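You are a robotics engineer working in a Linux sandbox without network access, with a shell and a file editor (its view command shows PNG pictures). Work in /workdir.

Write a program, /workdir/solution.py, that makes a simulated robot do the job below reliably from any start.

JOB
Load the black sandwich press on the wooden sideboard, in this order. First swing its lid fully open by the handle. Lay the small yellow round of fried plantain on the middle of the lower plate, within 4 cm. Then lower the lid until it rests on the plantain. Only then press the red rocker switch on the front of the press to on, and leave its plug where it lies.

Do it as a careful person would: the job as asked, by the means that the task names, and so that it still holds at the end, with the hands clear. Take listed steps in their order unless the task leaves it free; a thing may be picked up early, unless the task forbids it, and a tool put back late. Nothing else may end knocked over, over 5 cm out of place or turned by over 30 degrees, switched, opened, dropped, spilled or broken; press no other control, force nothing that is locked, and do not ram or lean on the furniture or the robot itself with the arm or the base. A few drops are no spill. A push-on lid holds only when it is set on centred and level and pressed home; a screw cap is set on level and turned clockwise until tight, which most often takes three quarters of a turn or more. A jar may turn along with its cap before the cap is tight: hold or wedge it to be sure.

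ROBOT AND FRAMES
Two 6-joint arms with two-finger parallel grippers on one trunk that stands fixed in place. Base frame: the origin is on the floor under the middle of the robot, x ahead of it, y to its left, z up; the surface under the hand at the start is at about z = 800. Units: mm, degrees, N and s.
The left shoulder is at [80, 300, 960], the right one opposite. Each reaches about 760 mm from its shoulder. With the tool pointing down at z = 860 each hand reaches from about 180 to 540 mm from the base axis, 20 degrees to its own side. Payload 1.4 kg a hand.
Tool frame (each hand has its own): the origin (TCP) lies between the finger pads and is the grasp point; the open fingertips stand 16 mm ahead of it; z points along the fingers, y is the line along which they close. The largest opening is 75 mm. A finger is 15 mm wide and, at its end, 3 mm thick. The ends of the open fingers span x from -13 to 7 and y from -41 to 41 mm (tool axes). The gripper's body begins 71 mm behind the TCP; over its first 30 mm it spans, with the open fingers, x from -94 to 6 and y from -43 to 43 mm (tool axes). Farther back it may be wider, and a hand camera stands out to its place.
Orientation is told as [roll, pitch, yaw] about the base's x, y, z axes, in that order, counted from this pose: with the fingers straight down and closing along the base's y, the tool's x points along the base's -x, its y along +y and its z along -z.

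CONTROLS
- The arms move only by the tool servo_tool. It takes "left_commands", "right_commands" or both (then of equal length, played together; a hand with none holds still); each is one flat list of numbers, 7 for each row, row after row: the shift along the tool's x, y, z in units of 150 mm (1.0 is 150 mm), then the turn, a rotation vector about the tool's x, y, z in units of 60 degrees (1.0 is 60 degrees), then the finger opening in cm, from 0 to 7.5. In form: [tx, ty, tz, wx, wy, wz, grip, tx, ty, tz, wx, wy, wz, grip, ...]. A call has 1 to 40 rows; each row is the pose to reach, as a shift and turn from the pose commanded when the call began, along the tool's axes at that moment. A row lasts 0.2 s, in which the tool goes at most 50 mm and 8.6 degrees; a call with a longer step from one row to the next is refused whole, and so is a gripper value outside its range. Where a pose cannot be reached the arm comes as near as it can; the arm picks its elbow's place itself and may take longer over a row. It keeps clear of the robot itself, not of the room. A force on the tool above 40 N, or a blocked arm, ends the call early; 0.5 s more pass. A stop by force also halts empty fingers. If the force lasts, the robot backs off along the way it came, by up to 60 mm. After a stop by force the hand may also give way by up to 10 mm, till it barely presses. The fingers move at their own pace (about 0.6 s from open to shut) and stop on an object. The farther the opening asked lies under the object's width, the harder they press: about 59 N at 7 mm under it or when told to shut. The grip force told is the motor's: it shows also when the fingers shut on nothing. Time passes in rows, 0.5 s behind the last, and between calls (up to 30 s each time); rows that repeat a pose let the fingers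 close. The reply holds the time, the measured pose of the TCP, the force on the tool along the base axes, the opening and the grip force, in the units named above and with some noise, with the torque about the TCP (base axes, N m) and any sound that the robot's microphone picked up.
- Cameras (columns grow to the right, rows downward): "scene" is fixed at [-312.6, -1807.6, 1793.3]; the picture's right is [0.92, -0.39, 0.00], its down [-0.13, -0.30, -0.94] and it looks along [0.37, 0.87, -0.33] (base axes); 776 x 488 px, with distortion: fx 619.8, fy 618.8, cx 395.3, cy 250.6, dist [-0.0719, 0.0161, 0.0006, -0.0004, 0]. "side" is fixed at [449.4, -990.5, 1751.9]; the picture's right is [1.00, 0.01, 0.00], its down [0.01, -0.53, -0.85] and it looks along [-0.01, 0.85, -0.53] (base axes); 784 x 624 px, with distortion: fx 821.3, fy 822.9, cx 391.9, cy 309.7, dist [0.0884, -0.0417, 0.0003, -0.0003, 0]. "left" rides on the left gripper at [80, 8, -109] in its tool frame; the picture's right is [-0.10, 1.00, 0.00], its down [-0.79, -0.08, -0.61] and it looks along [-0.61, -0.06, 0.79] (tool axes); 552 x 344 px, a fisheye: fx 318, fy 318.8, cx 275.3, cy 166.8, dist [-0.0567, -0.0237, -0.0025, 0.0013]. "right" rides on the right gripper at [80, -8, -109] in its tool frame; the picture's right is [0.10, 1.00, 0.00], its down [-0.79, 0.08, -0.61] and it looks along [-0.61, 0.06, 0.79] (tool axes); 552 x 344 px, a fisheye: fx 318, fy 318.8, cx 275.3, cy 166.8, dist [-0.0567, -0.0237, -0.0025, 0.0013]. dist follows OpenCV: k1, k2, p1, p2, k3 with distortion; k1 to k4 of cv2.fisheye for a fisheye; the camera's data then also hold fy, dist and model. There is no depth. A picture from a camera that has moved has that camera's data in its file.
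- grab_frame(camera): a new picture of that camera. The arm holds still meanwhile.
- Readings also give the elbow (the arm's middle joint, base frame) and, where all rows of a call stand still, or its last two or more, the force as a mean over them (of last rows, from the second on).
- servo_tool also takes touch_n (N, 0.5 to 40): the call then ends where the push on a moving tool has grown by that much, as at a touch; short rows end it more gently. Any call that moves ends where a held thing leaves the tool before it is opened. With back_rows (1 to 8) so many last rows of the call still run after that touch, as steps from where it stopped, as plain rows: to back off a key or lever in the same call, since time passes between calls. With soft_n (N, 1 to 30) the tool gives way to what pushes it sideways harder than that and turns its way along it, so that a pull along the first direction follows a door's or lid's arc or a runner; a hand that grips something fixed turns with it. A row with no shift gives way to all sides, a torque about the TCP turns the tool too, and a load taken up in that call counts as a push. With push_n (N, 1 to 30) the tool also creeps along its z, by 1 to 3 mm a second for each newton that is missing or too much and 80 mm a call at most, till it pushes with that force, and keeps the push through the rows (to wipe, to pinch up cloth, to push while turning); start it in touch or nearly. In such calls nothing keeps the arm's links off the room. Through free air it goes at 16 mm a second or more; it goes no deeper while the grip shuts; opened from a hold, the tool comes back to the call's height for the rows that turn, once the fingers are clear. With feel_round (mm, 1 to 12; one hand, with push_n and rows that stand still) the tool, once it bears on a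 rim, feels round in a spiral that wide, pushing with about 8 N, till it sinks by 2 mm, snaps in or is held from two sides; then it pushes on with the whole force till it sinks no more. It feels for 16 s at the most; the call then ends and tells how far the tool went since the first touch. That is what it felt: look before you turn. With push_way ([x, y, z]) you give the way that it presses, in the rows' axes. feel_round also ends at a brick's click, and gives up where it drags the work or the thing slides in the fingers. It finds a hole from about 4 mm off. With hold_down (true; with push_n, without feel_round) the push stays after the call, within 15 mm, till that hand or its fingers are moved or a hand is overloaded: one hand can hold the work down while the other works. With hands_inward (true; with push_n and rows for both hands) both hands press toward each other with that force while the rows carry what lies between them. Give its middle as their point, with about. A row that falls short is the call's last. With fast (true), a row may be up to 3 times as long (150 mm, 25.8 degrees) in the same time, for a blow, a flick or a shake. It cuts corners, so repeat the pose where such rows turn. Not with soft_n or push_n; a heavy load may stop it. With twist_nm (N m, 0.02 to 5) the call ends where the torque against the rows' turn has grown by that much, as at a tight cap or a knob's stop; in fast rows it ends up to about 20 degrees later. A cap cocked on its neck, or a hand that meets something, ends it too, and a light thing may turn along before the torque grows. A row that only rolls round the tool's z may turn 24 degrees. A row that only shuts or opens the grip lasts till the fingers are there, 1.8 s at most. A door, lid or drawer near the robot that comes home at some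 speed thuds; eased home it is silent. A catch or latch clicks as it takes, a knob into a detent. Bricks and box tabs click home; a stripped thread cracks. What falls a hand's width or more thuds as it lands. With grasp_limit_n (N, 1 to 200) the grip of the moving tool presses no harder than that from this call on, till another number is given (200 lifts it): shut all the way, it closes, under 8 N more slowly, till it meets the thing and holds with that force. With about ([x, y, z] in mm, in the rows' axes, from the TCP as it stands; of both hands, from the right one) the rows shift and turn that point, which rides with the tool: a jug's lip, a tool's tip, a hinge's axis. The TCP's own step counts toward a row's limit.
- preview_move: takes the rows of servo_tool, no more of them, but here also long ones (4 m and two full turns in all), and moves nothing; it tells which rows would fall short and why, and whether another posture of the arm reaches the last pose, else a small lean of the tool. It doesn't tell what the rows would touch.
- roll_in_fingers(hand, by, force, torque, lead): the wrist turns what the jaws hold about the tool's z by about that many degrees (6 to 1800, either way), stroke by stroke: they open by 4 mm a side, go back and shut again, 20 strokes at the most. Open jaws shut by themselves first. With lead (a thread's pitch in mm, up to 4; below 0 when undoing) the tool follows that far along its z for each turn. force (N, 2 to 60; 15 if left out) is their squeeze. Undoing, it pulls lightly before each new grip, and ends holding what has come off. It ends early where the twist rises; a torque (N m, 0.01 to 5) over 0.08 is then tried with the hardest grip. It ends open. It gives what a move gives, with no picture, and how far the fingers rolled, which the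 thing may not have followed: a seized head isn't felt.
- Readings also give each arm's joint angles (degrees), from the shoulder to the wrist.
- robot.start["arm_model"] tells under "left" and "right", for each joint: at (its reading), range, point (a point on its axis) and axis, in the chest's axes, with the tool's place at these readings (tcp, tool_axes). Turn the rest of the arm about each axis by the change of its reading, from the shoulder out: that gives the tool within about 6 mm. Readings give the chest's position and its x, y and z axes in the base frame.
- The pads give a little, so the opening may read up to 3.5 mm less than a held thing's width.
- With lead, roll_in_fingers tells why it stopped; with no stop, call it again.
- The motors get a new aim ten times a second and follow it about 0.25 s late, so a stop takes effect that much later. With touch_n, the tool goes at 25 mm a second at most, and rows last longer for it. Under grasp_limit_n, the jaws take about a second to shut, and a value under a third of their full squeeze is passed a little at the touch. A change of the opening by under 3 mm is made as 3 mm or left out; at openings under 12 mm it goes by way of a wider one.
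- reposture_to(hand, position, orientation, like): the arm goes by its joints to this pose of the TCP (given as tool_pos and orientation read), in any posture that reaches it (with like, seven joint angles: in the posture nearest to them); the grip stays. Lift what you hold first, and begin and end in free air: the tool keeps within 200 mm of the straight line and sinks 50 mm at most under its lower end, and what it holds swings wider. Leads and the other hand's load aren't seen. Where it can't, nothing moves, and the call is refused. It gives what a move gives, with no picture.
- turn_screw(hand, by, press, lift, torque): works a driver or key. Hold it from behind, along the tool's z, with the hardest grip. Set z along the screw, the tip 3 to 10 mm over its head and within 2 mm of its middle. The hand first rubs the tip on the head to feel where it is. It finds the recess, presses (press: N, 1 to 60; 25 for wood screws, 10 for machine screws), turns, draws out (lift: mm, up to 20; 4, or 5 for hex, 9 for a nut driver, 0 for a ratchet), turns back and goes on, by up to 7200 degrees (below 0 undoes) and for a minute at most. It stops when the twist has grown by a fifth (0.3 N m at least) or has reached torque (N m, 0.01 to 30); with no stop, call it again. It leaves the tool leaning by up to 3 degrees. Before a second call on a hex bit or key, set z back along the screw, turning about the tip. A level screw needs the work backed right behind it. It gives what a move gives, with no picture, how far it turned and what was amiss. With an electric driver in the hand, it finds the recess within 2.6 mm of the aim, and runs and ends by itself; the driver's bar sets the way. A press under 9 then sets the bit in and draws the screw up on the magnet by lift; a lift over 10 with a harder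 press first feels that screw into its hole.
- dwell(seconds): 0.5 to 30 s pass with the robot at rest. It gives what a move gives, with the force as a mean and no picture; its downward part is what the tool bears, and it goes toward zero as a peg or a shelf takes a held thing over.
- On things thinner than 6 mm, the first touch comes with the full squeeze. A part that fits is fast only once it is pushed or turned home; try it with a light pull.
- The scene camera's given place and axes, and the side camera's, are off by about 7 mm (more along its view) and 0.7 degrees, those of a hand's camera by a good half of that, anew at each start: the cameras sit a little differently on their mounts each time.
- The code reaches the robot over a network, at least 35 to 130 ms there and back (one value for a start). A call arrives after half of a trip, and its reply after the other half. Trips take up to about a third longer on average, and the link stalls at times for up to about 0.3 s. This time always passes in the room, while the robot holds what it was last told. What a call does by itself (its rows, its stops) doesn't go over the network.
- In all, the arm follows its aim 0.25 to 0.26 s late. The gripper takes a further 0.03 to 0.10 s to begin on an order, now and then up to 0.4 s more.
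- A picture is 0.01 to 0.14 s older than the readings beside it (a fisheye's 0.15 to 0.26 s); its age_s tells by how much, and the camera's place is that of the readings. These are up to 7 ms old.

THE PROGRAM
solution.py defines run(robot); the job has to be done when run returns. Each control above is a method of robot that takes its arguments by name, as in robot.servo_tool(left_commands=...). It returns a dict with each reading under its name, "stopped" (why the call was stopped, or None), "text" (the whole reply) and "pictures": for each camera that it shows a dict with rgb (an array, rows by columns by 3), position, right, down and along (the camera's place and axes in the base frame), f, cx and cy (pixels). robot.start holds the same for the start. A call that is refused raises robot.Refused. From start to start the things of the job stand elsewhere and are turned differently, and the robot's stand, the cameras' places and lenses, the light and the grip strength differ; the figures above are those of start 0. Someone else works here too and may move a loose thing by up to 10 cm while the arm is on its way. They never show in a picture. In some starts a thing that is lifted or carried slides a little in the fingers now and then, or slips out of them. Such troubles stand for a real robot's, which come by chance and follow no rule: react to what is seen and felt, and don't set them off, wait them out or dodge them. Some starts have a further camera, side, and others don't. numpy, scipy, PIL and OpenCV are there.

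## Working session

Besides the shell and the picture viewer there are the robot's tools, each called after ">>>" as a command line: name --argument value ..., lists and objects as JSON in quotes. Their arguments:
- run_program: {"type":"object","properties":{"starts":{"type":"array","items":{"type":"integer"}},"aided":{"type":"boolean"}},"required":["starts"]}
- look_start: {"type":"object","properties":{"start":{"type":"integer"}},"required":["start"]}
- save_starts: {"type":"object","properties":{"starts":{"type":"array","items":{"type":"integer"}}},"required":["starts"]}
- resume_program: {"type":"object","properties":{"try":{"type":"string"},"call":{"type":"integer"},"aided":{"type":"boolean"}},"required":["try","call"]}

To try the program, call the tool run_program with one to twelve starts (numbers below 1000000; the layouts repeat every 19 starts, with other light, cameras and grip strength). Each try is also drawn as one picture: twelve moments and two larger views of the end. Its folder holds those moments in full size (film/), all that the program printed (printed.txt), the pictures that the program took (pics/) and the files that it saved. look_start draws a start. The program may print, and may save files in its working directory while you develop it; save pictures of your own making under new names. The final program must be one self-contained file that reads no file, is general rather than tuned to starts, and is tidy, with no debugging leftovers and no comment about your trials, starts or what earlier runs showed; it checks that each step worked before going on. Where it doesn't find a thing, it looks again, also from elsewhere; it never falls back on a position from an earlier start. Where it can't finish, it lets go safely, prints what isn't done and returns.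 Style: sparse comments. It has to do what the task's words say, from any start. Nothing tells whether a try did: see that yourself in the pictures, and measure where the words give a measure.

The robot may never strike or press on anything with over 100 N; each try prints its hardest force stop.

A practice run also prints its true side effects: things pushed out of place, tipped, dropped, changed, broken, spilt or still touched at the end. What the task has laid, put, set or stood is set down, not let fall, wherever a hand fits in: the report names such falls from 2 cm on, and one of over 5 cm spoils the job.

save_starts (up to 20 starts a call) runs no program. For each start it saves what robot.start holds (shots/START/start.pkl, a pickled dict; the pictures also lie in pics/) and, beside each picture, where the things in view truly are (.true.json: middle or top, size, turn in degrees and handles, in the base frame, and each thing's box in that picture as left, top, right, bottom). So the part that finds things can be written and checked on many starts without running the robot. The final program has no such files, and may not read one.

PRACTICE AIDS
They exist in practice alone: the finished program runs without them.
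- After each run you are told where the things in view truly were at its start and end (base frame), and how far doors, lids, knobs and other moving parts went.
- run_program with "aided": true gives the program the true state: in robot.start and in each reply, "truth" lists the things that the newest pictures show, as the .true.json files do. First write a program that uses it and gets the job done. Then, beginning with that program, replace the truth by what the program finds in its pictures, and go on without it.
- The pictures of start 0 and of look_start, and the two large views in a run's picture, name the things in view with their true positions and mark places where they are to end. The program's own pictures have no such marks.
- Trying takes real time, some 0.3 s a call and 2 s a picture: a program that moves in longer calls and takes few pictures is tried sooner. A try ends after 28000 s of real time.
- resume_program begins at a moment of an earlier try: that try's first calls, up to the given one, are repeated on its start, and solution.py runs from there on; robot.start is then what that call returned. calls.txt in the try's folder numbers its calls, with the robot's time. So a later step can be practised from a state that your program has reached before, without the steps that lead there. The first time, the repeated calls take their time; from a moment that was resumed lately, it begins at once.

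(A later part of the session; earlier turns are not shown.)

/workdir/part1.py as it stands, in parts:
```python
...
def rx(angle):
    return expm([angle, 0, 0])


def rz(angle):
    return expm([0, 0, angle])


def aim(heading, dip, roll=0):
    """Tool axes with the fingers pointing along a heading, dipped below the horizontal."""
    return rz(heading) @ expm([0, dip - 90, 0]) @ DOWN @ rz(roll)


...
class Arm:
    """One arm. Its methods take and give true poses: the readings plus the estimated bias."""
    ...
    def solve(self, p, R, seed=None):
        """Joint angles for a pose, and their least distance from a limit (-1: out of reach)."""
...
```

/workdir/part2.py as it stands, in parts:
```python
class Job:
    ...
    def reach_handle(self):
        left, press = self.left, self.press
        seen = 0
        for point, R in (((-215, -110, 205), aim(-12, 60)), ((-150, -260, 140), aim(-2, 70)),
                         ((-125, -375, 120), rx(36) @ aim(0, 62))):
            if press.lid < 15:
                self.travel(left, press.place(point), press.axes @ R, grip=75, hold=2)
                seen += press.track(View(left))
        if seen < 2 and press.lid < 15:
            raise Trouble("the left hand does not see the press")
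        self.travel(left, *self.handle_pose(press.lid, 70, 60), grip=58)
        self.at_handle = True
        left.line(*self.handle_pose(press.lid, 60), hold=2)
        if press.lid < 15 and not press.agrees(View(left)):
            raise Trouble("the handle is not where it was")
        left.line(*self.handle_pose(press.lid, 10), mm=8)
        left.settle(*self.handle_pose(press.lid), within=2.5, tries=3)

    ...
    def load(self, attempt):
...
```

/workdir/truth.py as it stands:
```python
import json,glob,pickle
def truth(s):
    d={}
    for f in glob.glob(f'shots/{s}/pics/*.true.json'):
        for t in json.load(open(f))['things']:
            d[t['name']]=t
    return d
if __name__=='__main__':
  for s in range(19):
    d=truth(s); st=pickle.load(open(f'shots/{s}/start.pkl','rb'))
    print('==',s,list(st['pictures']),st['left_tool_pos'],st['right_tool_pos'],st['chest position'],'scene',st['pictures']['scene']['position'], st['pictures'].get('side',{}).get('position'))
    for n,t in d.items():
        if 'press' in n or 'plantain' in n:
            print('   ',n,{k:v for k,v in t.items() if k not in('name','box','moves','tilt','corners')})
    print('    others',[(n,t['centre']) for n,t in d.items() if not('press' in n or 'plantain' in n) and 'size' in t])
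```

```bash
cd /workdir && cat debug.py mock2.py vl.py
```

```text
# ---- development hooks ----
import pickle, time
np.set_printoptions(precision=1, suppress=True, linewidth=200)
LOG = []
class Rec:
    def __init__(s, r): s.r, s.start, s.Refused = r, r.start, r.Refused; LOG.append(('start', {}, r.start))
    def servo_tool(s, **k):
        x = s.r.servo_tool(**k); LOG.append(('servo', k, x))
        note = [l for l in x['text'].split('\n') if not l.startswith(('t:', 'left_', 'right_', 'chest', 'left j', 'right j'))]
        if note: print('   NOTE', x['t'], ' | '.join(note)[:200])
        return x
    def grab_frame(s, **k):
        x = s.r.grab_frame(**k); LOG.append(('grab', k, x)); return x
def truth(name):
    for kind, k, x in LOG[::-1]:
        if kind == 'grab':
            t = x.get('truth') or []; t = t['things'] if isinstance(t, dict) else t
            return next((y for y in t if y['name'] == name), None)
def wrap(cls, name, after):
    f = getattr(cls, name)
    def g(s, *a, **k):
        r = f(s, *a, **k); after(s, r, *a, **k); return r
    g.__name__ = name; setattr(cls, name, g)
def npic(): return sum(k == 'grab' for k, _, _ in LOG) - 1
def show_fit(s, r, view, *a, **k):
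    t = truth('sandwich press plate')
    print(f' fit#{npic()} {view.arm.side[0]}', f'{r.share:.2f}/{r.length:.0f} lid {s.lid:.1f} {s.mean[:4]} b{view.arm.bias}' if r else 'FAILED', f"true {t['now']} {t['pivot'][:2]}" if t else '')
def show_food(s, r, view):
    t = truth('fried plantain round')
    print(f' food#{npic()}', f'{r.centre} up{r.axis[2]:.0f} pl{r.on_plate:d} wh{r.whole:d} {r.misfit:.2f}' if r else None, f"true {t['centre']} {t['tilt']}" if t else '')
def show_settle(s, r, p, R, **k):
    print(f' settle {s.side[0]} t{s.reply["t"]} miss {s.pose()[0]-p} F{np.array(s.reply[s.side+"_contact_force"])}')
def show_swing(s, r, a, b, **k):
    print(f' swing {a:.0f}>{b:.0f} hand {s.hand_angle():.1f} op {s.left.opening} miss {s.left.pose()[0]-s.handle_pose(b)[0]} F{np.array(s.left.reply["left_contact_force"])}')
wrap(Press, 'fit', show_fit); wrap(Press, 'food_in', show_food); wrap(Arm, 'settle', show_settle); wrap(Job, 'swing_lid', show_swing)
wrap(View, 'held_food', lambda s, r: print(' held', r, s.arm.opening))
wrap(Job, 'lamp_lit', lambda s, r, v: print(f' lamp#{npic()}', r))
wrap(Job, 'choose', lambda s, r, P, op, **k: print(' choose', r[0], 'head %.0f dip %.0f' % (np.degrees(np.arctan2(r[1][1, 2], r[1][0, 2])), np.degrees(np.arcsin(-r[1][2, 2]))), 'gap %.0f' % s.press.clearance(s.right, [s.right.solve(*r, np.array([s.bearing(r[0]), 40, 80, 20, 80, 0]))[0]], op)))
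_run = run
def run(robot):
    try: _run(Rec(robot))
    finally:
        pickle.dump(LOG, open('log.pkl', 'wb')); print('\n' * 1500)
# kinematic dry run with perception replaced by truth
import sys,pickle,numpy as np,types
from truth import truth
S=types.ModuleType('S'); exec(open('part1.py').read()+open('part2.py').read(),S.__dict__)
from scipy.spatial.transform import Rotation as Rot
np.set_printoptions(precision=0,suppress=True,linewidth=200)
def go(n,shift=(0,0),lying=None):
    T=truth(n); piv=np.array(T['sandwich press plate']['pivot']); W=dict(food=np.array(T['fried plantain round']['centre'])+[*shift,0],lid=0,axis=S.UP,held=None,calls=0,rows=0,gap={},on=False)
    if lying is not None: W['axis']=S.rz(lying)[0]; W['food'][2]+=5
    class Mock:
        Refused=KeyError
        def __init__(s): s.start=pickle.load(open(f'shots/{n}/start.pkl','rb')); s.st=dict(s.start); s.arms={h:S.Arm(s,h) for h in('left','right')}
        def servo_tool(s,**k):
            h='left' if 'left_commands' in k else 'right'; a=s.arms[h]; c=np.array(k[h+'_commands']).reshape(-1,7); p0,R0=a.chain(a.sent)[:2]; W['calls']+=1; W['rows']+=len(c); pl,Rl=p0,R0
            for r in c:
                p=p0+R0@r[:3]*150; R=R0@S.expm(r[3:6]*60); a.sent,m=a.solve(p,R); assert m>0 and S.norm(p-pl)<50 and S.norm(S.logm(R@Rl.T))<8.6; pl,Rl=p,R
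                J=W.get('job')
                if J and J.found:
                    if not(h=='left' and J.at_handle): g=J.press.clearance(a,[a.sent],r[6]*10); key=h[0]+str(J.steps_done); W['gap'][key]=min(W['gap'].get(key,999),round(g))
                    P,rad=a.hull(a.sent,r[6]*10); W['gap']['wall']=min(W['gap'].get('wall',999),round((piv[0]+207-P[:,0]-rad).min()))
                    d=np.hypot(np.maximum(S.norm(P[:,:2]-piv[:2]-[3,179])-55,0),np.maximum(P[:,2]-1000,0))-rad; W['gap']['lantern']=min(W['gap'].get('lantern',999),round(d.min()))
                    d=S.norm(np.maximum(abs(P-[piv[0]+55,piv[1]-822,900])-[110,110,110],0))-rad; W['gap']['radio']=min(W['gap'].get('radio',999),round(d.min()))
                    o=s.arms['left' if h=='right' else 'right']; P2,r2=o.hull(o.sent,75); W['gap']['arms']=min(W['gap'].get('arms',999),round((S.norm(P[:,None]-P2)-rad[:,None]-r2).min()))
            op=c[-1,6]*10; pv=s.st[h+'_opening']
            if h=='left' and op==0: op=21; W['lid']=np.clip(J.hand_angle(),5.2,100); W['lidheld']=1
            if h=='right' and op==0 and (W['held'] is not None or S.norm(p-W['food'])<25):
                op=30
                if W['held'] is None: W['held']=((W['food']-p)@R,W['axis']@R)
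                W['food']=p+R@W['held'][0]; W['axis']=R@W['held'][1]
            elif h=='right' and W['held'] is not None:
                W['held']=None; W['tilt']=np.degrees(np.arccos(min(1,abs(W['axis'][2])))); W['axis']=S.UP
            s.st[h+'_opening']=op; s.st[h+'_tool_pos']=p; s.st[h+'_orientation']=Rot.from_matrix(R@S.DOWN.T).as_euler('xyz',degrees=True)
            s.st['heard']='click' if h=='right' and S.norm(p+R@S.TIP-piv-S.rz(-10)@S.ROCKER_ON_SIDE)<4 and J.steps_done==3 else None
            if h=='left' and op==21: a2=J.left; a2.read=a.sent; W['lid']=float(np.clip(J.hand_angle(),5.2,100))
            return dict(s.st)
    class V:
        def __init__(s,arm,empty=True): pass
        def held_food(s): return W['held'][0]
    def fit(s,*a,**k): s.mean[:4]=[*piv,-10]; s.lid=W['lid']; return True
    S.View=V; S.Press.find=S.Press.track=S.Press.fit=S.Press.agrees=fit; S.Job.lamp_lit=lambda s,v:False
    S.Press.food_in=lambda s,v:S.Food(W['food'].copy(),W['axis'],W['food'][2]>850,True,0)
    ch=CH; out=[]
    def choose(s,P,op,**k):
        r=ch(s,P,op,**k); out.append('%.0f/%.0f'%(np.degrees(np.arctan2(r[1][1,2],r[1][0,2])),np.degrees(np.arctan2(-r[1][2,2],-r[1][2,0] if op else np.hypot(*r[1][:2,2]))))); return r
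    S.Job.choose=choose
    J=W['job']=S.Job(Mock()); J.steps_done=0
    try: J.run(); res='ok'
    except S.Trouble as e: res=str(e)
    print(n,piv[:2],res,out,'tilt',round(W.get('tilt',-1)),W['calls'],W['rows'],W['gap'])
CH=S.Job.choose
if __name__=='__main__':
    for n in sys.argv[1:]: go(int(n))
import sys,cv2,numpy as np,pickle
def grid(ims,cols,w,out='/tmp/a.png',asp=344/552):
    h=int(w*asp); t=[]
    for im in ims:
        s=min(w/im.shape[1],h/im.shape[0]); r=cv2.resize(im,None,fx=s,fy=s,interpolation=cv2.INTER_AREA if s<1 else cv2.INTER_CUBIC)
        c=np.zeros((h,w,3),np.uint8); r=r[:h,:w]; c[:r.shape[0],:r.shape[1]]=r; t.append(c)
    while len(t)%cols: t.append(np.zeros_like(t[0]))
    cv2.imwrite(out,np.vstack([np.hstack(t[i:i+cols]) for i in range(0,len(t),cols)])[:,:,::-1])
def bright(im,txt='',g=0.65):
    im=(255*(im/255.)**g).astype(np.uint8).copy(); cv2.putText(im,txt,(5,20),0,0.6,(255,255,0),2); return im
if __name__=='__main__':
    L=pickle.load(open(sys.argv[1]+'/log.pkl','rb'))
    grid([bright(d['pic']['rgb'],f"{i} {d['name']}") for i,d in enumerate(L) if not sys.argv[4:] or d['name'] in sys.argv[4:] or str(i) in sys.argv[4:]],int(sys.argv[2]),int(sys.argv[3]))
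```

```bash
cd /workdir && sed -n 318,364p part1.py; ls; ls runs
```

```text
            self.sight_fingers()
        self.gripper = self.gripper_mask(2)
        coloured = ((self.yellow > 0.22) | (self.red > 0.33) & (self.bright > 25)).astype(np.uint8)
        self.hidden = self.gripper_mask(7) | cv2.dilate(coloured, np.ones((7, 7)))

    def pixels(self, points):
        """Where points given in the camera's axes show."""
        lens, off = self.lens, norm(points[..., :2]) + 1e-9
        angle = np.minimum(np.arctan2(off, points[..., 2]), 1.4)
        bent = angle * np.polyval([*lens["dist"][::-1], 1], angle ** 2)
        return points[..., :2] * (bent / off)[..., None] * [lens["f"], lens["fy"]] + [lens["cx"], lens["cy"]]

    def rays(self, pixels):
        lens = self.lens
        flat = (pixels - np.array([lens["cx"], lens["cy"]])) / [lens["f"], lens["fy"]]
        angle = bent = norm(flat)[..., None]
        for _ in range(12):
            angle = bent / np.polyval([*lens["dist"][::-1], 1], angle ** 2)
        return np.concatenate([unit(flat) * np.sin(angle), np.cos(angle)], -1)

    def camera(self, bias=None):
        """The true place of the camera and its axes, as rows."""
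        p, R = self.arm.chain(self.q + (self.arm.bias if bias is None else bias))[:2]
        return p + R @ (self.arm.eye + self.arm.eye_shift), self.arm.eye_axes @ R.T

    def tool_pixels(self, points):
        return self.pixels((points - self.arm.eye - self.arm.eye_shift) @ self.arm.eye_axes.T)

    def gripper_mask(self, margin):
        rows, columns = np.indices(self.lens["rgb"].shape[:2])
        mask = (np.hypot(columns - self.lens["cx"], rows - self.lens["cy"]) > 318).astype(np.uint8)
        finger = np.vstack([FINGER_OUTLINE, [(-94, 5, -60), (6, 25, -75)]]) + [0, self.arm.opening / 2, 0]
        body = np.array(list(itertools.product((-94, 8), (-50, 50), (-64, -100))), float)
        for corners in (finger, finger * [1, -1, 1], body):
            points = np.vstack([(corners + corner) / 2 for corner in corners])
            cv2.fillConvexPoly(mask, cv2.convexHull(self.tool_pixels(points).astype(np.int32)), 1)
        return cv2.dilate(mask, cv2.getStructuringElement(cv2.MORPH_ELLIPSE, (2 * margin + 1,) * 2))

    def shows(self, pixels, mask):
        inside = ((pixels > 3) & (pixels < np.array(mask.shape[::-1]) - 4)).all(-1)
        return inside & (sample(mask, pixels, 0) == 0)

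    def contrast(self, pixels, outward):
        return sample(self.smooth, pixels + 4 * outward, 0) - sample(self.smooth, pixels - 4 * outward, 0)

    def edges(self, pixels, outward, reach):
        """How far outward the nearest dark-to-backdrop step lies from each pixel, and how clear it is."""
cam.py
col.py
debug.py
e1.py
e2.py
e3.py
e4.py
e5.py
finger.pkl
fit.py
gs.py
kin.py
lib0.py
lib1.py
log.pkl
mock.py
mock2.py
mont.py
part1.py
part2.py
pics
rect.py
runs
shape.json
shots
solution.py
start0
t1.py
t10.py
t11.py
t12.py
t13.py
t2.py
t3.py
t4.py
t5.py
t6.py
t7.py
t8.py
t9.py
truth.py
vl.py
vp.py
003_start8
004_start8
005_start8
006_start8
007_start8
008_start8
009_start15
009_start16
009_start18
009_start4
009_start7
```

```bash
cd /workdir && export OMP_NUM_THREADS=1 && cat > t20.py <<'E'
import sys,pickle,numpy as np,types
from truth import truth
S=types.ModuleType('S'); exec(open('part1.py').read()+open('part2.py').read(),S.__dict__)
np.set_printoptions(precision=0,suppress=True,linewidth=200)
class M: start=pickle.load(open('shots/0/start.pkl','rb'))
a=S.Arm(M,'left'); print(a.limits.T, a.zero)
for pt,R,nm in [((-215,-110,205),S.aim(-12,60),'l1'),((-150,-260,140),S.aim(-2,70),'l2'),((-125,-375,120),S.rx(36)@S.aim(0,62),'36/62'),((-125,-375,120),S.rx(30)@S.aim(0,50),'30/50'),((-125,-375,120),S.rx(20)@S.aim(0,55),'20/55'),((-135,-350,120),S.rx(25)@S.aim(0,50),'25/50'),((-135,-340,110),S.rx(30)@S.aim(5,45),'30/45')]:
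    out=[]
    for piv in [(497,201),(547,201),(497,251),(597,251),(597,301),(547,301)]:
        p=np.array([*piv,871])+S.rz(-10)@pt
        q,room=a.solve(p,S.rz(-10)@R); out.append(round(room))
    print(nm,out,q)
E
python3 t20.py; grep -n "l2\|l1\|l3" e5.py | head -20
```

```text
[[-148.  -88.    2.  -88.    2. -118.]
 [ 173.  118.  175.   88.  178.  118.]] [-0. 27. 93. 60. 90. -0.]
l1 [19, 22, 18, 23, 22, 20] [ 14. -16.  98.  68.  86.  -7.]
l2 [14, 11, 19, 13, 19, 21] [39. 15. 81. 67. 99. 26.]
36/62 [-1, -1, -1, -1, -1, -1] [ 61.  57.  22.  85. 134.  44.]
30/50 [-1, -1, -1, -1, 6, 7] [ 63.  45.  47.  81. 138.  38.]
20/55 [-1, -1, -1, -1, 7, 11] [ 59.  41.  50.  77. 128.  39.]
25/50 [-1, -1, 4, -1, 22, 20] [ 61.  32.  67.  68. 135.  36.]
30/45 [-1, -1, 4, 13, 29, 24] [ 62.  31.  74.  64. 144.  39.]
13:    L.swing([320,180,1080],aim(-22,60),tag='v1'); snap(robot,'left','l1',L)
14:    L.swing(W(-150,-260,140),aim(-12,70),tag='v2'); snap(robot,'left','l2',L)
19:    L.line(*at(0,60,0),tag='pre1',hold=1); snap(robot,'left','l3',L)
```

```bash
cd /workdir && export OMP_NUM_THREADS=1 && cat >> t20.py <<'E'
PV=[(497,201),(547,201),(497,251),(597,251),(597,301),(547,301),(547,251)]
def hp(piv,lid,back=0,up=0):
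    lean, frame = S.rx(38), S.rz(-10) @ S.rx(-lid)
    R = lean @ S.aim(0, 28)
    p = np.array([-35, -301, 14.4]) + (up - 8) * lean[:, 2] - back * R[:, 2]
    return np.array([*piv,871]) + frame @ p, frame @ R
for piv in PV:
    print(piv,[ (a.solve(*hp(piv,*k))[0].round(),round(a.solve(*hp(piv,*k))[1])) for k in [(0,70,60),(0,),(50,),(100,)]])
import itertools
res=[]
for x,y,z,lean,hd,dip in itertools.product((-200,-170,-140),(-350,-320,-290),(80,110,140),(15,25,35),(0,12,24),(40,50,60)):
    R=S.rz(-10)@S.rx(lean)@S.aim(hd,dip); rooms=[]
    for piv in [(497,201),(547,201),(597,301),(497,251)]:
        rooms.append(a.solve(np.array([*piv,871])+S.rz(-10)@[x,y,z],R,np.array([55,30,70,60,135,35.]))[1])
        if rooms[-1]<8: break
    if min(rooms)>=8: res.append((x,y,z,lean,hd,dip,round(min(rooms))))
print(len(res)); print(res[:150])
E
python3 t20.py | tail -9
```

```text
(497, 201) [(array([ 73.,  50.,  57.,  52., 157.,  26.]), 21), (array([ 64.,  47.,  84.,  12., 152.,   7.]), 26), (array([ 42.,   1.,  96.,  23., 113.,  26.]), 65), (array([-16.,  -5., 104.,  10.,  40.,  49.]), 38)]
(547, 201) [(array([ 68.,  52.,  56.,  41., 154.,  15.]), 24), (array([ 59.,  51.,  77.,   7., 149.,  -1.]), 29), (array([ 37.,   9.,  87.,  23., 108.,  23.]), 65), (array([-14.,   6.,  94.,   9.,  42.,  51.]), 40)]
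(497, 251) [(array([ 71.,  36.,  81.,  38., 156.,  22.]), 22), (array([ 61.,  38., 100.,  -0., 150.,   2.]), 28), (array([ 35.,  -6., 103.,  22., 107.,  23.]), 66), (array([-24.,  -0.,  99.,  15.,  33.,  44.]), 31)]
(597, 251) [(array([ 60.,  42.,  75.,  21., 150.,   2.]), 28), (array([ 51.,  48.,  85.,  -5., 143., -10.]), 35), (array([27., 13., 83., 22., 99., 18.]), 66), (array([-19.,  20.,  76.,  15.,  38.,  48.]), 36)]
(597, 301) [(array([ 57.,  32.,  92.,  10., 148.,  -3.]), 30), (array([ 47.,  41.,  99., -15., 139., -14.]), 39), (array([20.,  8., 89., 20., 93., 15.]), 68), (array([-25.,  25.,  67.,  22.,  32.,  44.]), 30)]
(547, 301) [(array([ 63.,  28.,  97.,  16., 151.,   6.]), 27), (array([ 52.,  35., 108., -15., 143.,  -9.]), 35), (array([ 23.,  -2., 100.,  20.,  96.,  17.]), 68), (array([-28.,  15.,  81.,  20.,  30.,  41.]), 28)]
(547, 251) [(array([ 66.,  38.,  80.,  27., 153.,  10.]), 25), (array([ 55.,  42.,  94.,  -4., 146.,  -5.]), 32), (array([ 31.,   3.,  94.,  21., 103.,  20.]), 67), (array([-21.,   9.,  89.,  14.,  36.,  46.]), 34)]
109
[(-200, -350, 80, 15, 0, 40, 25), (-200, -350, 80, 15, 0, 50, 14), (-200, -350, 80, 25, 0, 40, 10), (-200, -350, 110, 15, 0, 40, 19), (-200, -350, 140, 15, 0, 40, 11), (-200, -320, 80, 15, 0, 40, 31), (-200, -320, 80, 15, 0, 50, 21), (-200, -320, 80, 15, 0, 60, 11), (-200, -320, 80, 15, 12, 40, 12), (-200, -320, 80, 25, 0, 40, 18), (-200, -320, 110, 15, 0, 40, 25), (-200, -320, 110, 15, 0, 50, 14), (-200, -320, 110, 25, 0, 40, 11), (-200, -320, 140, 15, 0, 40, 18), (-200, -290, 80, 15, 0, 40, 36), (-200, -290, 80, 15, 0, 50, 26), (-200, -290, 80, 15, 0, 60, 16), (-200, -290, 80, 15, 12, 40, 18), (-200, -290, 80, 15, 12, 50, 13), (-200, -290, 80, 25, 0, 40, 24), (-200, -290, 80, 25, 0, 50, 13), (-200, -290, 80, 35, 0, 40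, 11), (-200, -290, 110, 15, 0, 40, 30), (-200, -290, 110, 15, 0, 50, 19), (-200, -290, 110, 15, 0, 60, 9), (-200, -290, 110, 15, 12, 40, 12), (-200, -290, 110, 25, 0, 40, 17), (-200, -290, 140, 15, 0, 40, 23), (-200, -290, 140, 15, 0, 50, 12), (-200, -290, 140, 25, 0, 40, 11), (-170, -350, 80, 15, 0, 40, 29), (-170, -350, 80, 15, 0, 50, 16), (-170, -350, 80, 25, 0, 40, 14), (-170, -350, 110, 15, 0, 40, 22), (-170, -350, 140, 15, 0, 40, 15), (-170, -320, 80, 15, 0, 40, 35), (-170, -320, 80, 15, 0, 50, 23), (-170, -320, 80, 15, 0, 60, 11), (-170, -320, 80, 15, 12, 40, 16), (-170, -320, 80, 15, 12, 50, 9), (-170, -320, 80, 25, 0, 40, 22), (-170, -320, 110, 15, 0, 40, 29), (-170, -320, 110, 15, 0, 50, 16), (-170, -320, 110, 15, 12, 40, 10), (-170, -320, 110, 25, 0, 40, 15), (-170, -320, 140, 15, 0, 40, 22), (-170, -290, 80, 15, 0, 40, 39), (-170, -290, 80, 15, 0, 50, 28), (-170, -290, 80, 15, 0, 60, 17), (-170, -290, 80, 15, 12, 40, 23), (-170, -290, 80, 15, 12, 50, 16), (-170, -290, 80, 15, 12, 60, 8), (-170, -290, 80, 25, 0, 40, 29), (-170, -290, 80, 25, 0, 50, 15), (-170, -290, 80, 25, 12, 40, 10), (-170, -290, 80, 35, 0, 40, 16), (-170, -290, 110, 15, 0, 40, 34), (-170, -290, 110, 15, 0, 50, 21), (-170, -290, 110, 15, 0, 60, 10), (-170, -290, 110, 15, 12, 40, 17), (-170, -290, 110, 15, 12, 50, 9), (-170, -290, 110, 25, 0, 40, 22), (-170, -290, 110, 25, 0, 50, 8), (-170, -290, 110, 35, 0, 40, 10), (-170, -290, 140, 15, 0, 40, 27), (-170, -290, 140, 15, 0, 50, 14), (-170, -290, 140, 15, 12, 40, 10), (-170, -290, 140, 25, 0, 40, 15), (-140, -350, 80, 15, 0, 40, 32), (-140, -350, 80, 15, 0, 50, 16), (-140, -350, 80, 15, 12, 40, 11), (-140, -350, 80, 25, 0, 40, 17), (-140, -350, 110, 15, 0, 40, 25), (-140, -350, 110, 25, 0, 40, 9), (-140, -350, 140, 15, 0, 40, 17), (-140, -320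, 80, 15, 0, 40, 38), (-140, -320, 80, 15, 0, 50, 24), (-140, -320, 80, 15, 12, 40, 20), (-140, -320, 80, 15, 12, 50, 10), (-140, -320, 80, 25, 0, 40, 26), (-140, -320, 80, 25, 0, 50, 9), (-140, -320, 80, 35, 0, 40, 12), (-140, -320, 110, 15, 0, 40, 32), (-140, -320, 110, 15, 0, 50, 17), (-140, -320, 110, 15, 12, 40, 13), (-140, -320, 110, 25, 0, 40, 19), (-140, -320, 140, 15, 0, 40, 25), (-140, -320, 140, 15, 0, 50, 8), (-140, -320, 140, 25, 0, 40, 11), (-140, -290, 80, 15, 0, 40, 40), (-140, -290, 80, 15, 0, 50, 30), (-140, -290, 80, 15, 0, 60, 16), (-140, -290, 80, 15, 12, 40, 28), (-140, -290, 80, 15, 12, 50, 17), (-140, -290, 80, 25, 0, 40, 33), (-140, -290, 80, 25, 0, 50, 17), (-140, -290, 80, 25, 12, 40, 14), (-140, -290, 80, 35, 0, 40, 21), (-140, -290, 110, 15, 0, 40, 38), (-140, -290, 110, 15, 0, 50, 23), (-140, -290, 110, 15, 12, 40, 21), (-140, -290, 110, 15, 12, 50, 10), (-140, -290, 110, 25, 0, 40, 26), (-140, -290, 110, 25, 0, 50, 10), (-140, -290, 110, 35, 0, 40, 14), (-140, -290, 140, 15, 0, 40, 31), (-140, -290, 140, 15, 0, 50, 16), (-140, -290, 140, 15, 12, 40, 14), (-140, -290, 140, 25, 0, 40, 19)]
```

```bash
cd /workdir && export OMP_NUM_THREADS=1 && sed -i 's/((-125, -375, 120), rx(36) @ aim(0, 62))/((-150, -305, 105), rx(24) @ aim(0, 48))/' part2.py && (for n in 0 18 4 7 15 3 2 8 5 6 9 10 11 12 13 14 16 17 1; do echo $n; done | xargs -P 8 -n 1 python3 mock2.py); nproc
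```

```text
7 [597. 251.] ok ['13/48', '39/44', '64/25'] tilt 5 65 470 {'l0': 71, 'wall': 80, 'lantern': 135, 'radio': 96, 'arms': 60, 'r0': 116, 'r1': 7, 'r2': 128, 'l2': 65, 'r3': 9, 'r4': 25}
switch_on: the switch did not go over; trying again
switch_on: the switch did not go over; trying again
0 [547. 201.] ok ['30/48', '39/48', '75/25', '75/25', '75/25'] tilt 0 97 600 {'l0': 72, 'wall': 45, 'lantern': 96, 'radio': 96, 'arms': 49, 'r0': 116, 'r1': 5, 'r2': 128, 'l2': 72, 'r3': -1, 'r4': 27}
switch_on: the switch did not go over; trying again
switch_on: the switch did not go over; trying again
18 [497. 201.] ok ['16/48', '42/48', '75/25', '75/25', '75/25'] tilt 0 99 599 {'l0': 72, 'wall': 45, 'lantern': 114, 'radio': 96, 'arms': 61, 'r0': 116, 'r1': 5, 'r2': 128, 'l2': 75, 'r3': -3, 'r4': 27}
switch_on: the switch did not go over; trying again
switch_on: the switch did not go over; trying again
8 [547. 251.] ok ['16/48', '42/48', '75/25', '75/25', '75/25'] tilt 0 97 600 {'l0': 71, 'wall': 51, 'lantern': 135, 'radio': 96, 'arms': 69, 'r0': 117, 'r1': 5, 'r2': 129, 'l2': 67, 'r3': -1, 'r4': 27}
switch_on: the switch did not go over; trying again
switch_on: the switch did not go over; trying again
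4 [497. 251.] ok ['28/48', '45/48', '75/25', '75/25', '75/25'] tilt 0 99 599 {'l0': 72, 'wall': 52, 'lantern': 110, 'radio': 96, 'arms': 69, 'r0': 117, 'r1': 5, 'r2': 130, 'l2': 69, 'r3': -4, 'r4': 27}
switch_on: the switch did not go over; trying again
switch_on: the switch did not go over; trying again
2 [547. 251.] ok ['14/48', '42/48', '75/25', '75/25', '75/25'] tilt 0 97 609 {'l0': 71, 'wall': 51, 'lantern': 135, 'radio': 95, 'arms': 69, 'r0': 117, 'r1': 5, 'r2': 129, 'l2': 67, 'r3': -1, 'r4': 27}
switch_on: the switch did not go over; trying again
switch_on: the switch did not go over; trying again
15 [597. 301.] ok ['16/48', '42/36', '64/25', '64/25', '64/22'] tilt 13 95 603 {'l0': 71, 'wall': 80, 'lantern': 135, 'radio': 96, 'arms': 69, 'r0': 117, 'r1': 9, 'r2': 129, 'l2': 61, 'r3': -3, 'r4': 22}
load: the right hand cannot reach [519. 164. 906.]; trying again
load: the right hand cannot reach [520. 165. 906.]; trying again
load: the right hand cannot reach [520. 165. 906.]; trying again
load: the right hand cannot reach [520. 165. 906.]; trying again
load: the right hand cannot reach [520. 165. 906.]; trying again
3 [547. 301.] the right hand cannot reach [520. 165. 906.] ['21/48', '45/46', '36/48', '45/46', '36/48', '45/46', '36/48', '45/46', '36/48', '45/46', '36/48', '45/46'] tilt 0 109 608 {'l0': 71, 'wall': 179, 'lantern': 135, 'radio': 86, 'arms': 126, 'r0': 117, 'r1': 11}
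10 [547. 301.] ok ['11/48', '45/44', '75/25'] tilt 4 63 472 {'l0': 71, 'wall': 56, 'lantern': 135, 'radio': 86, 'arms': 68, 'r0': 117, 'r1': 9, 'r2': 130, 'l2': 62, 'r3': 12, 'r4': 25}
switch_on: the switch did not go over; trying again
switch_on: the switch did not go over; trying again
5 [497. 251.] ok ['15/48', '45/48', '75/25', '75/25', '75/25'] tilt 0 99 609 {'l0': 72, 'wall': 52, 'lantern': 111, 'radio': 95, 'arms': 69, 'r0': 117, 'r1': 5, 'r2': 130, 'l2': 69, 'r3': -4, 'r4': 27}
switch_on: the switch did not go over; trying again
switch_on: the switch did not go over; trying again
6 [547. 251.] ok ['13/48', '42/48', '75/25', '75/25', '75/25'] tilt 0 97 609 {'l0': 71, 'wall': 51, 'lantern': 135, 'radio': 95, 'arms': 69, 'r0': 117, 'r1': 5, 'r2': 129, 'l2': 67, 'r3': -1, 'r4': 27}
switch_on: the switch did not go over; trying again
switch_on: the switch did not go over; trying again
9 [547. 251.] ok ['13/48', '42/48', '75/25', '75/25', '75/25'] tilt 0 97 601 {'l0': 71, 'wall': 51, 'lantern': 135, 'radio': 95, 'arms': 69, 'r0': 117, 'r1': 6, 'r2': 129, 'l2': 67, 'r3': -1, 'r4': 27}
switch_on: the switch did not go over; trying again
switch_on: the switch did not go over; trying again
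12 [547. 251.] ok ['19/48', '42/44', '75/25', '75/25', '75/25'] tilt 4 97 599 {'l0': 71, 'wall': 51, 'lantern': 135, 'radio': 96, 'arms': 69, 'r0': 117, 'r1': 6, 'r2': 129, 'l2': 67, 'r3': -1, 'r4': 27}
switch_on: the switch did not go over; trying again
switch_on: the switch did not go over; trying again
11 [497. 251.] ok ['18/48', '45/46', '75/25', '75/25', '75/25'] tilt 2 99 609 {'l0': 72, 'wall': 52, 'lantern': 110, 'radio': 96, 'arms': 69, 'r0': 117, 'r1': 5, 'r2': 130, 'l2': 69, 'r3': -4, 'r4': 27}
switch_on: the switch did not go over; trying again
switch_on: the switch did not go over; trying again
13 [547. 251.] ok ['13/48', '42/48', '75/25', '75/25', '75/25'] tilt 0 97 607 {'l0': 71, 'wall': 51, 'lantern': 135, 'radio': 95, 'arms': 69, 'r0': 117, 'r1': 6, 'r2': 129, 'l2': 67, 'r3': -1, 'r4': 27}
switch_on: the switch did not go over; trying again
switch_on: the switch did not go over; trying again
14 [547. 251.] ok ['5/48', '42/46', '75/25', '75/25', '75/25'] tilt 2 97 610 {'l0': 71, 'wall': 51, 'lantern': 135, 'radio': 95, 'arms': 69, 'r0': 117, 'r1': 6, 'r2': 129, 'l2': 67, 'r3': -1, 'r4': 27}
switch_on: the switch did not go over; trying again
switch_on: the switch did not go over; trying again
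17 [547. 201.] ok ['26/48', '39/46', '75/25', '75/25', '75/25'] tilt 2 97 595 {'l0': 72, 'wall': 45, 'lantern': 96, 'radio': 96, 'arms': 48, 'r0': 116, 'r1': 5, 'r2': 127, 'l2': 72, 'r3': -1, 'r4': 27}
switch_on: the switch did not go over; trying again
switch_on: the switch did not go over; trying again
1 [547. 201.] ok ['23/48', '39/44', '75/25', '75/25', '75/25'] tilt 4 97 594 {'l0': 72, 'wall': 45, 'lantern': 97, 'radio': 95, 'arms': 48, 'r0': 116, 'r1': 5, 'r2': 127, 'l2': 72, 'r3': -1, 'r4': 27}
load: the right hand cannot reach [518. 163. 906.]; trying again
load: the right hand cannot reach [520. 165. 906.]; trying again
load: the right hand cannot reach [520. 165. 906.]; trying again
load: the right hand cannot reach [520. 165. 906.]; trying again
load: the right hand cannot reach [520. 165. 906.]; trying again
16 [547. 301.] the right hand cannot reach [520. 165. 906.] ['29/48', '45/46', '36/48', '45/46', '36/48', '45/46', '36/48', '45/46', '36/48', '45/46', '36/48', '45/46'] tilt 0 108 617 {'l0': 71, 'wall': 203, 'lantern': 135, 'radio': 86, 'arms': 126, 'r0': 117, 'r1': 11}
1
```

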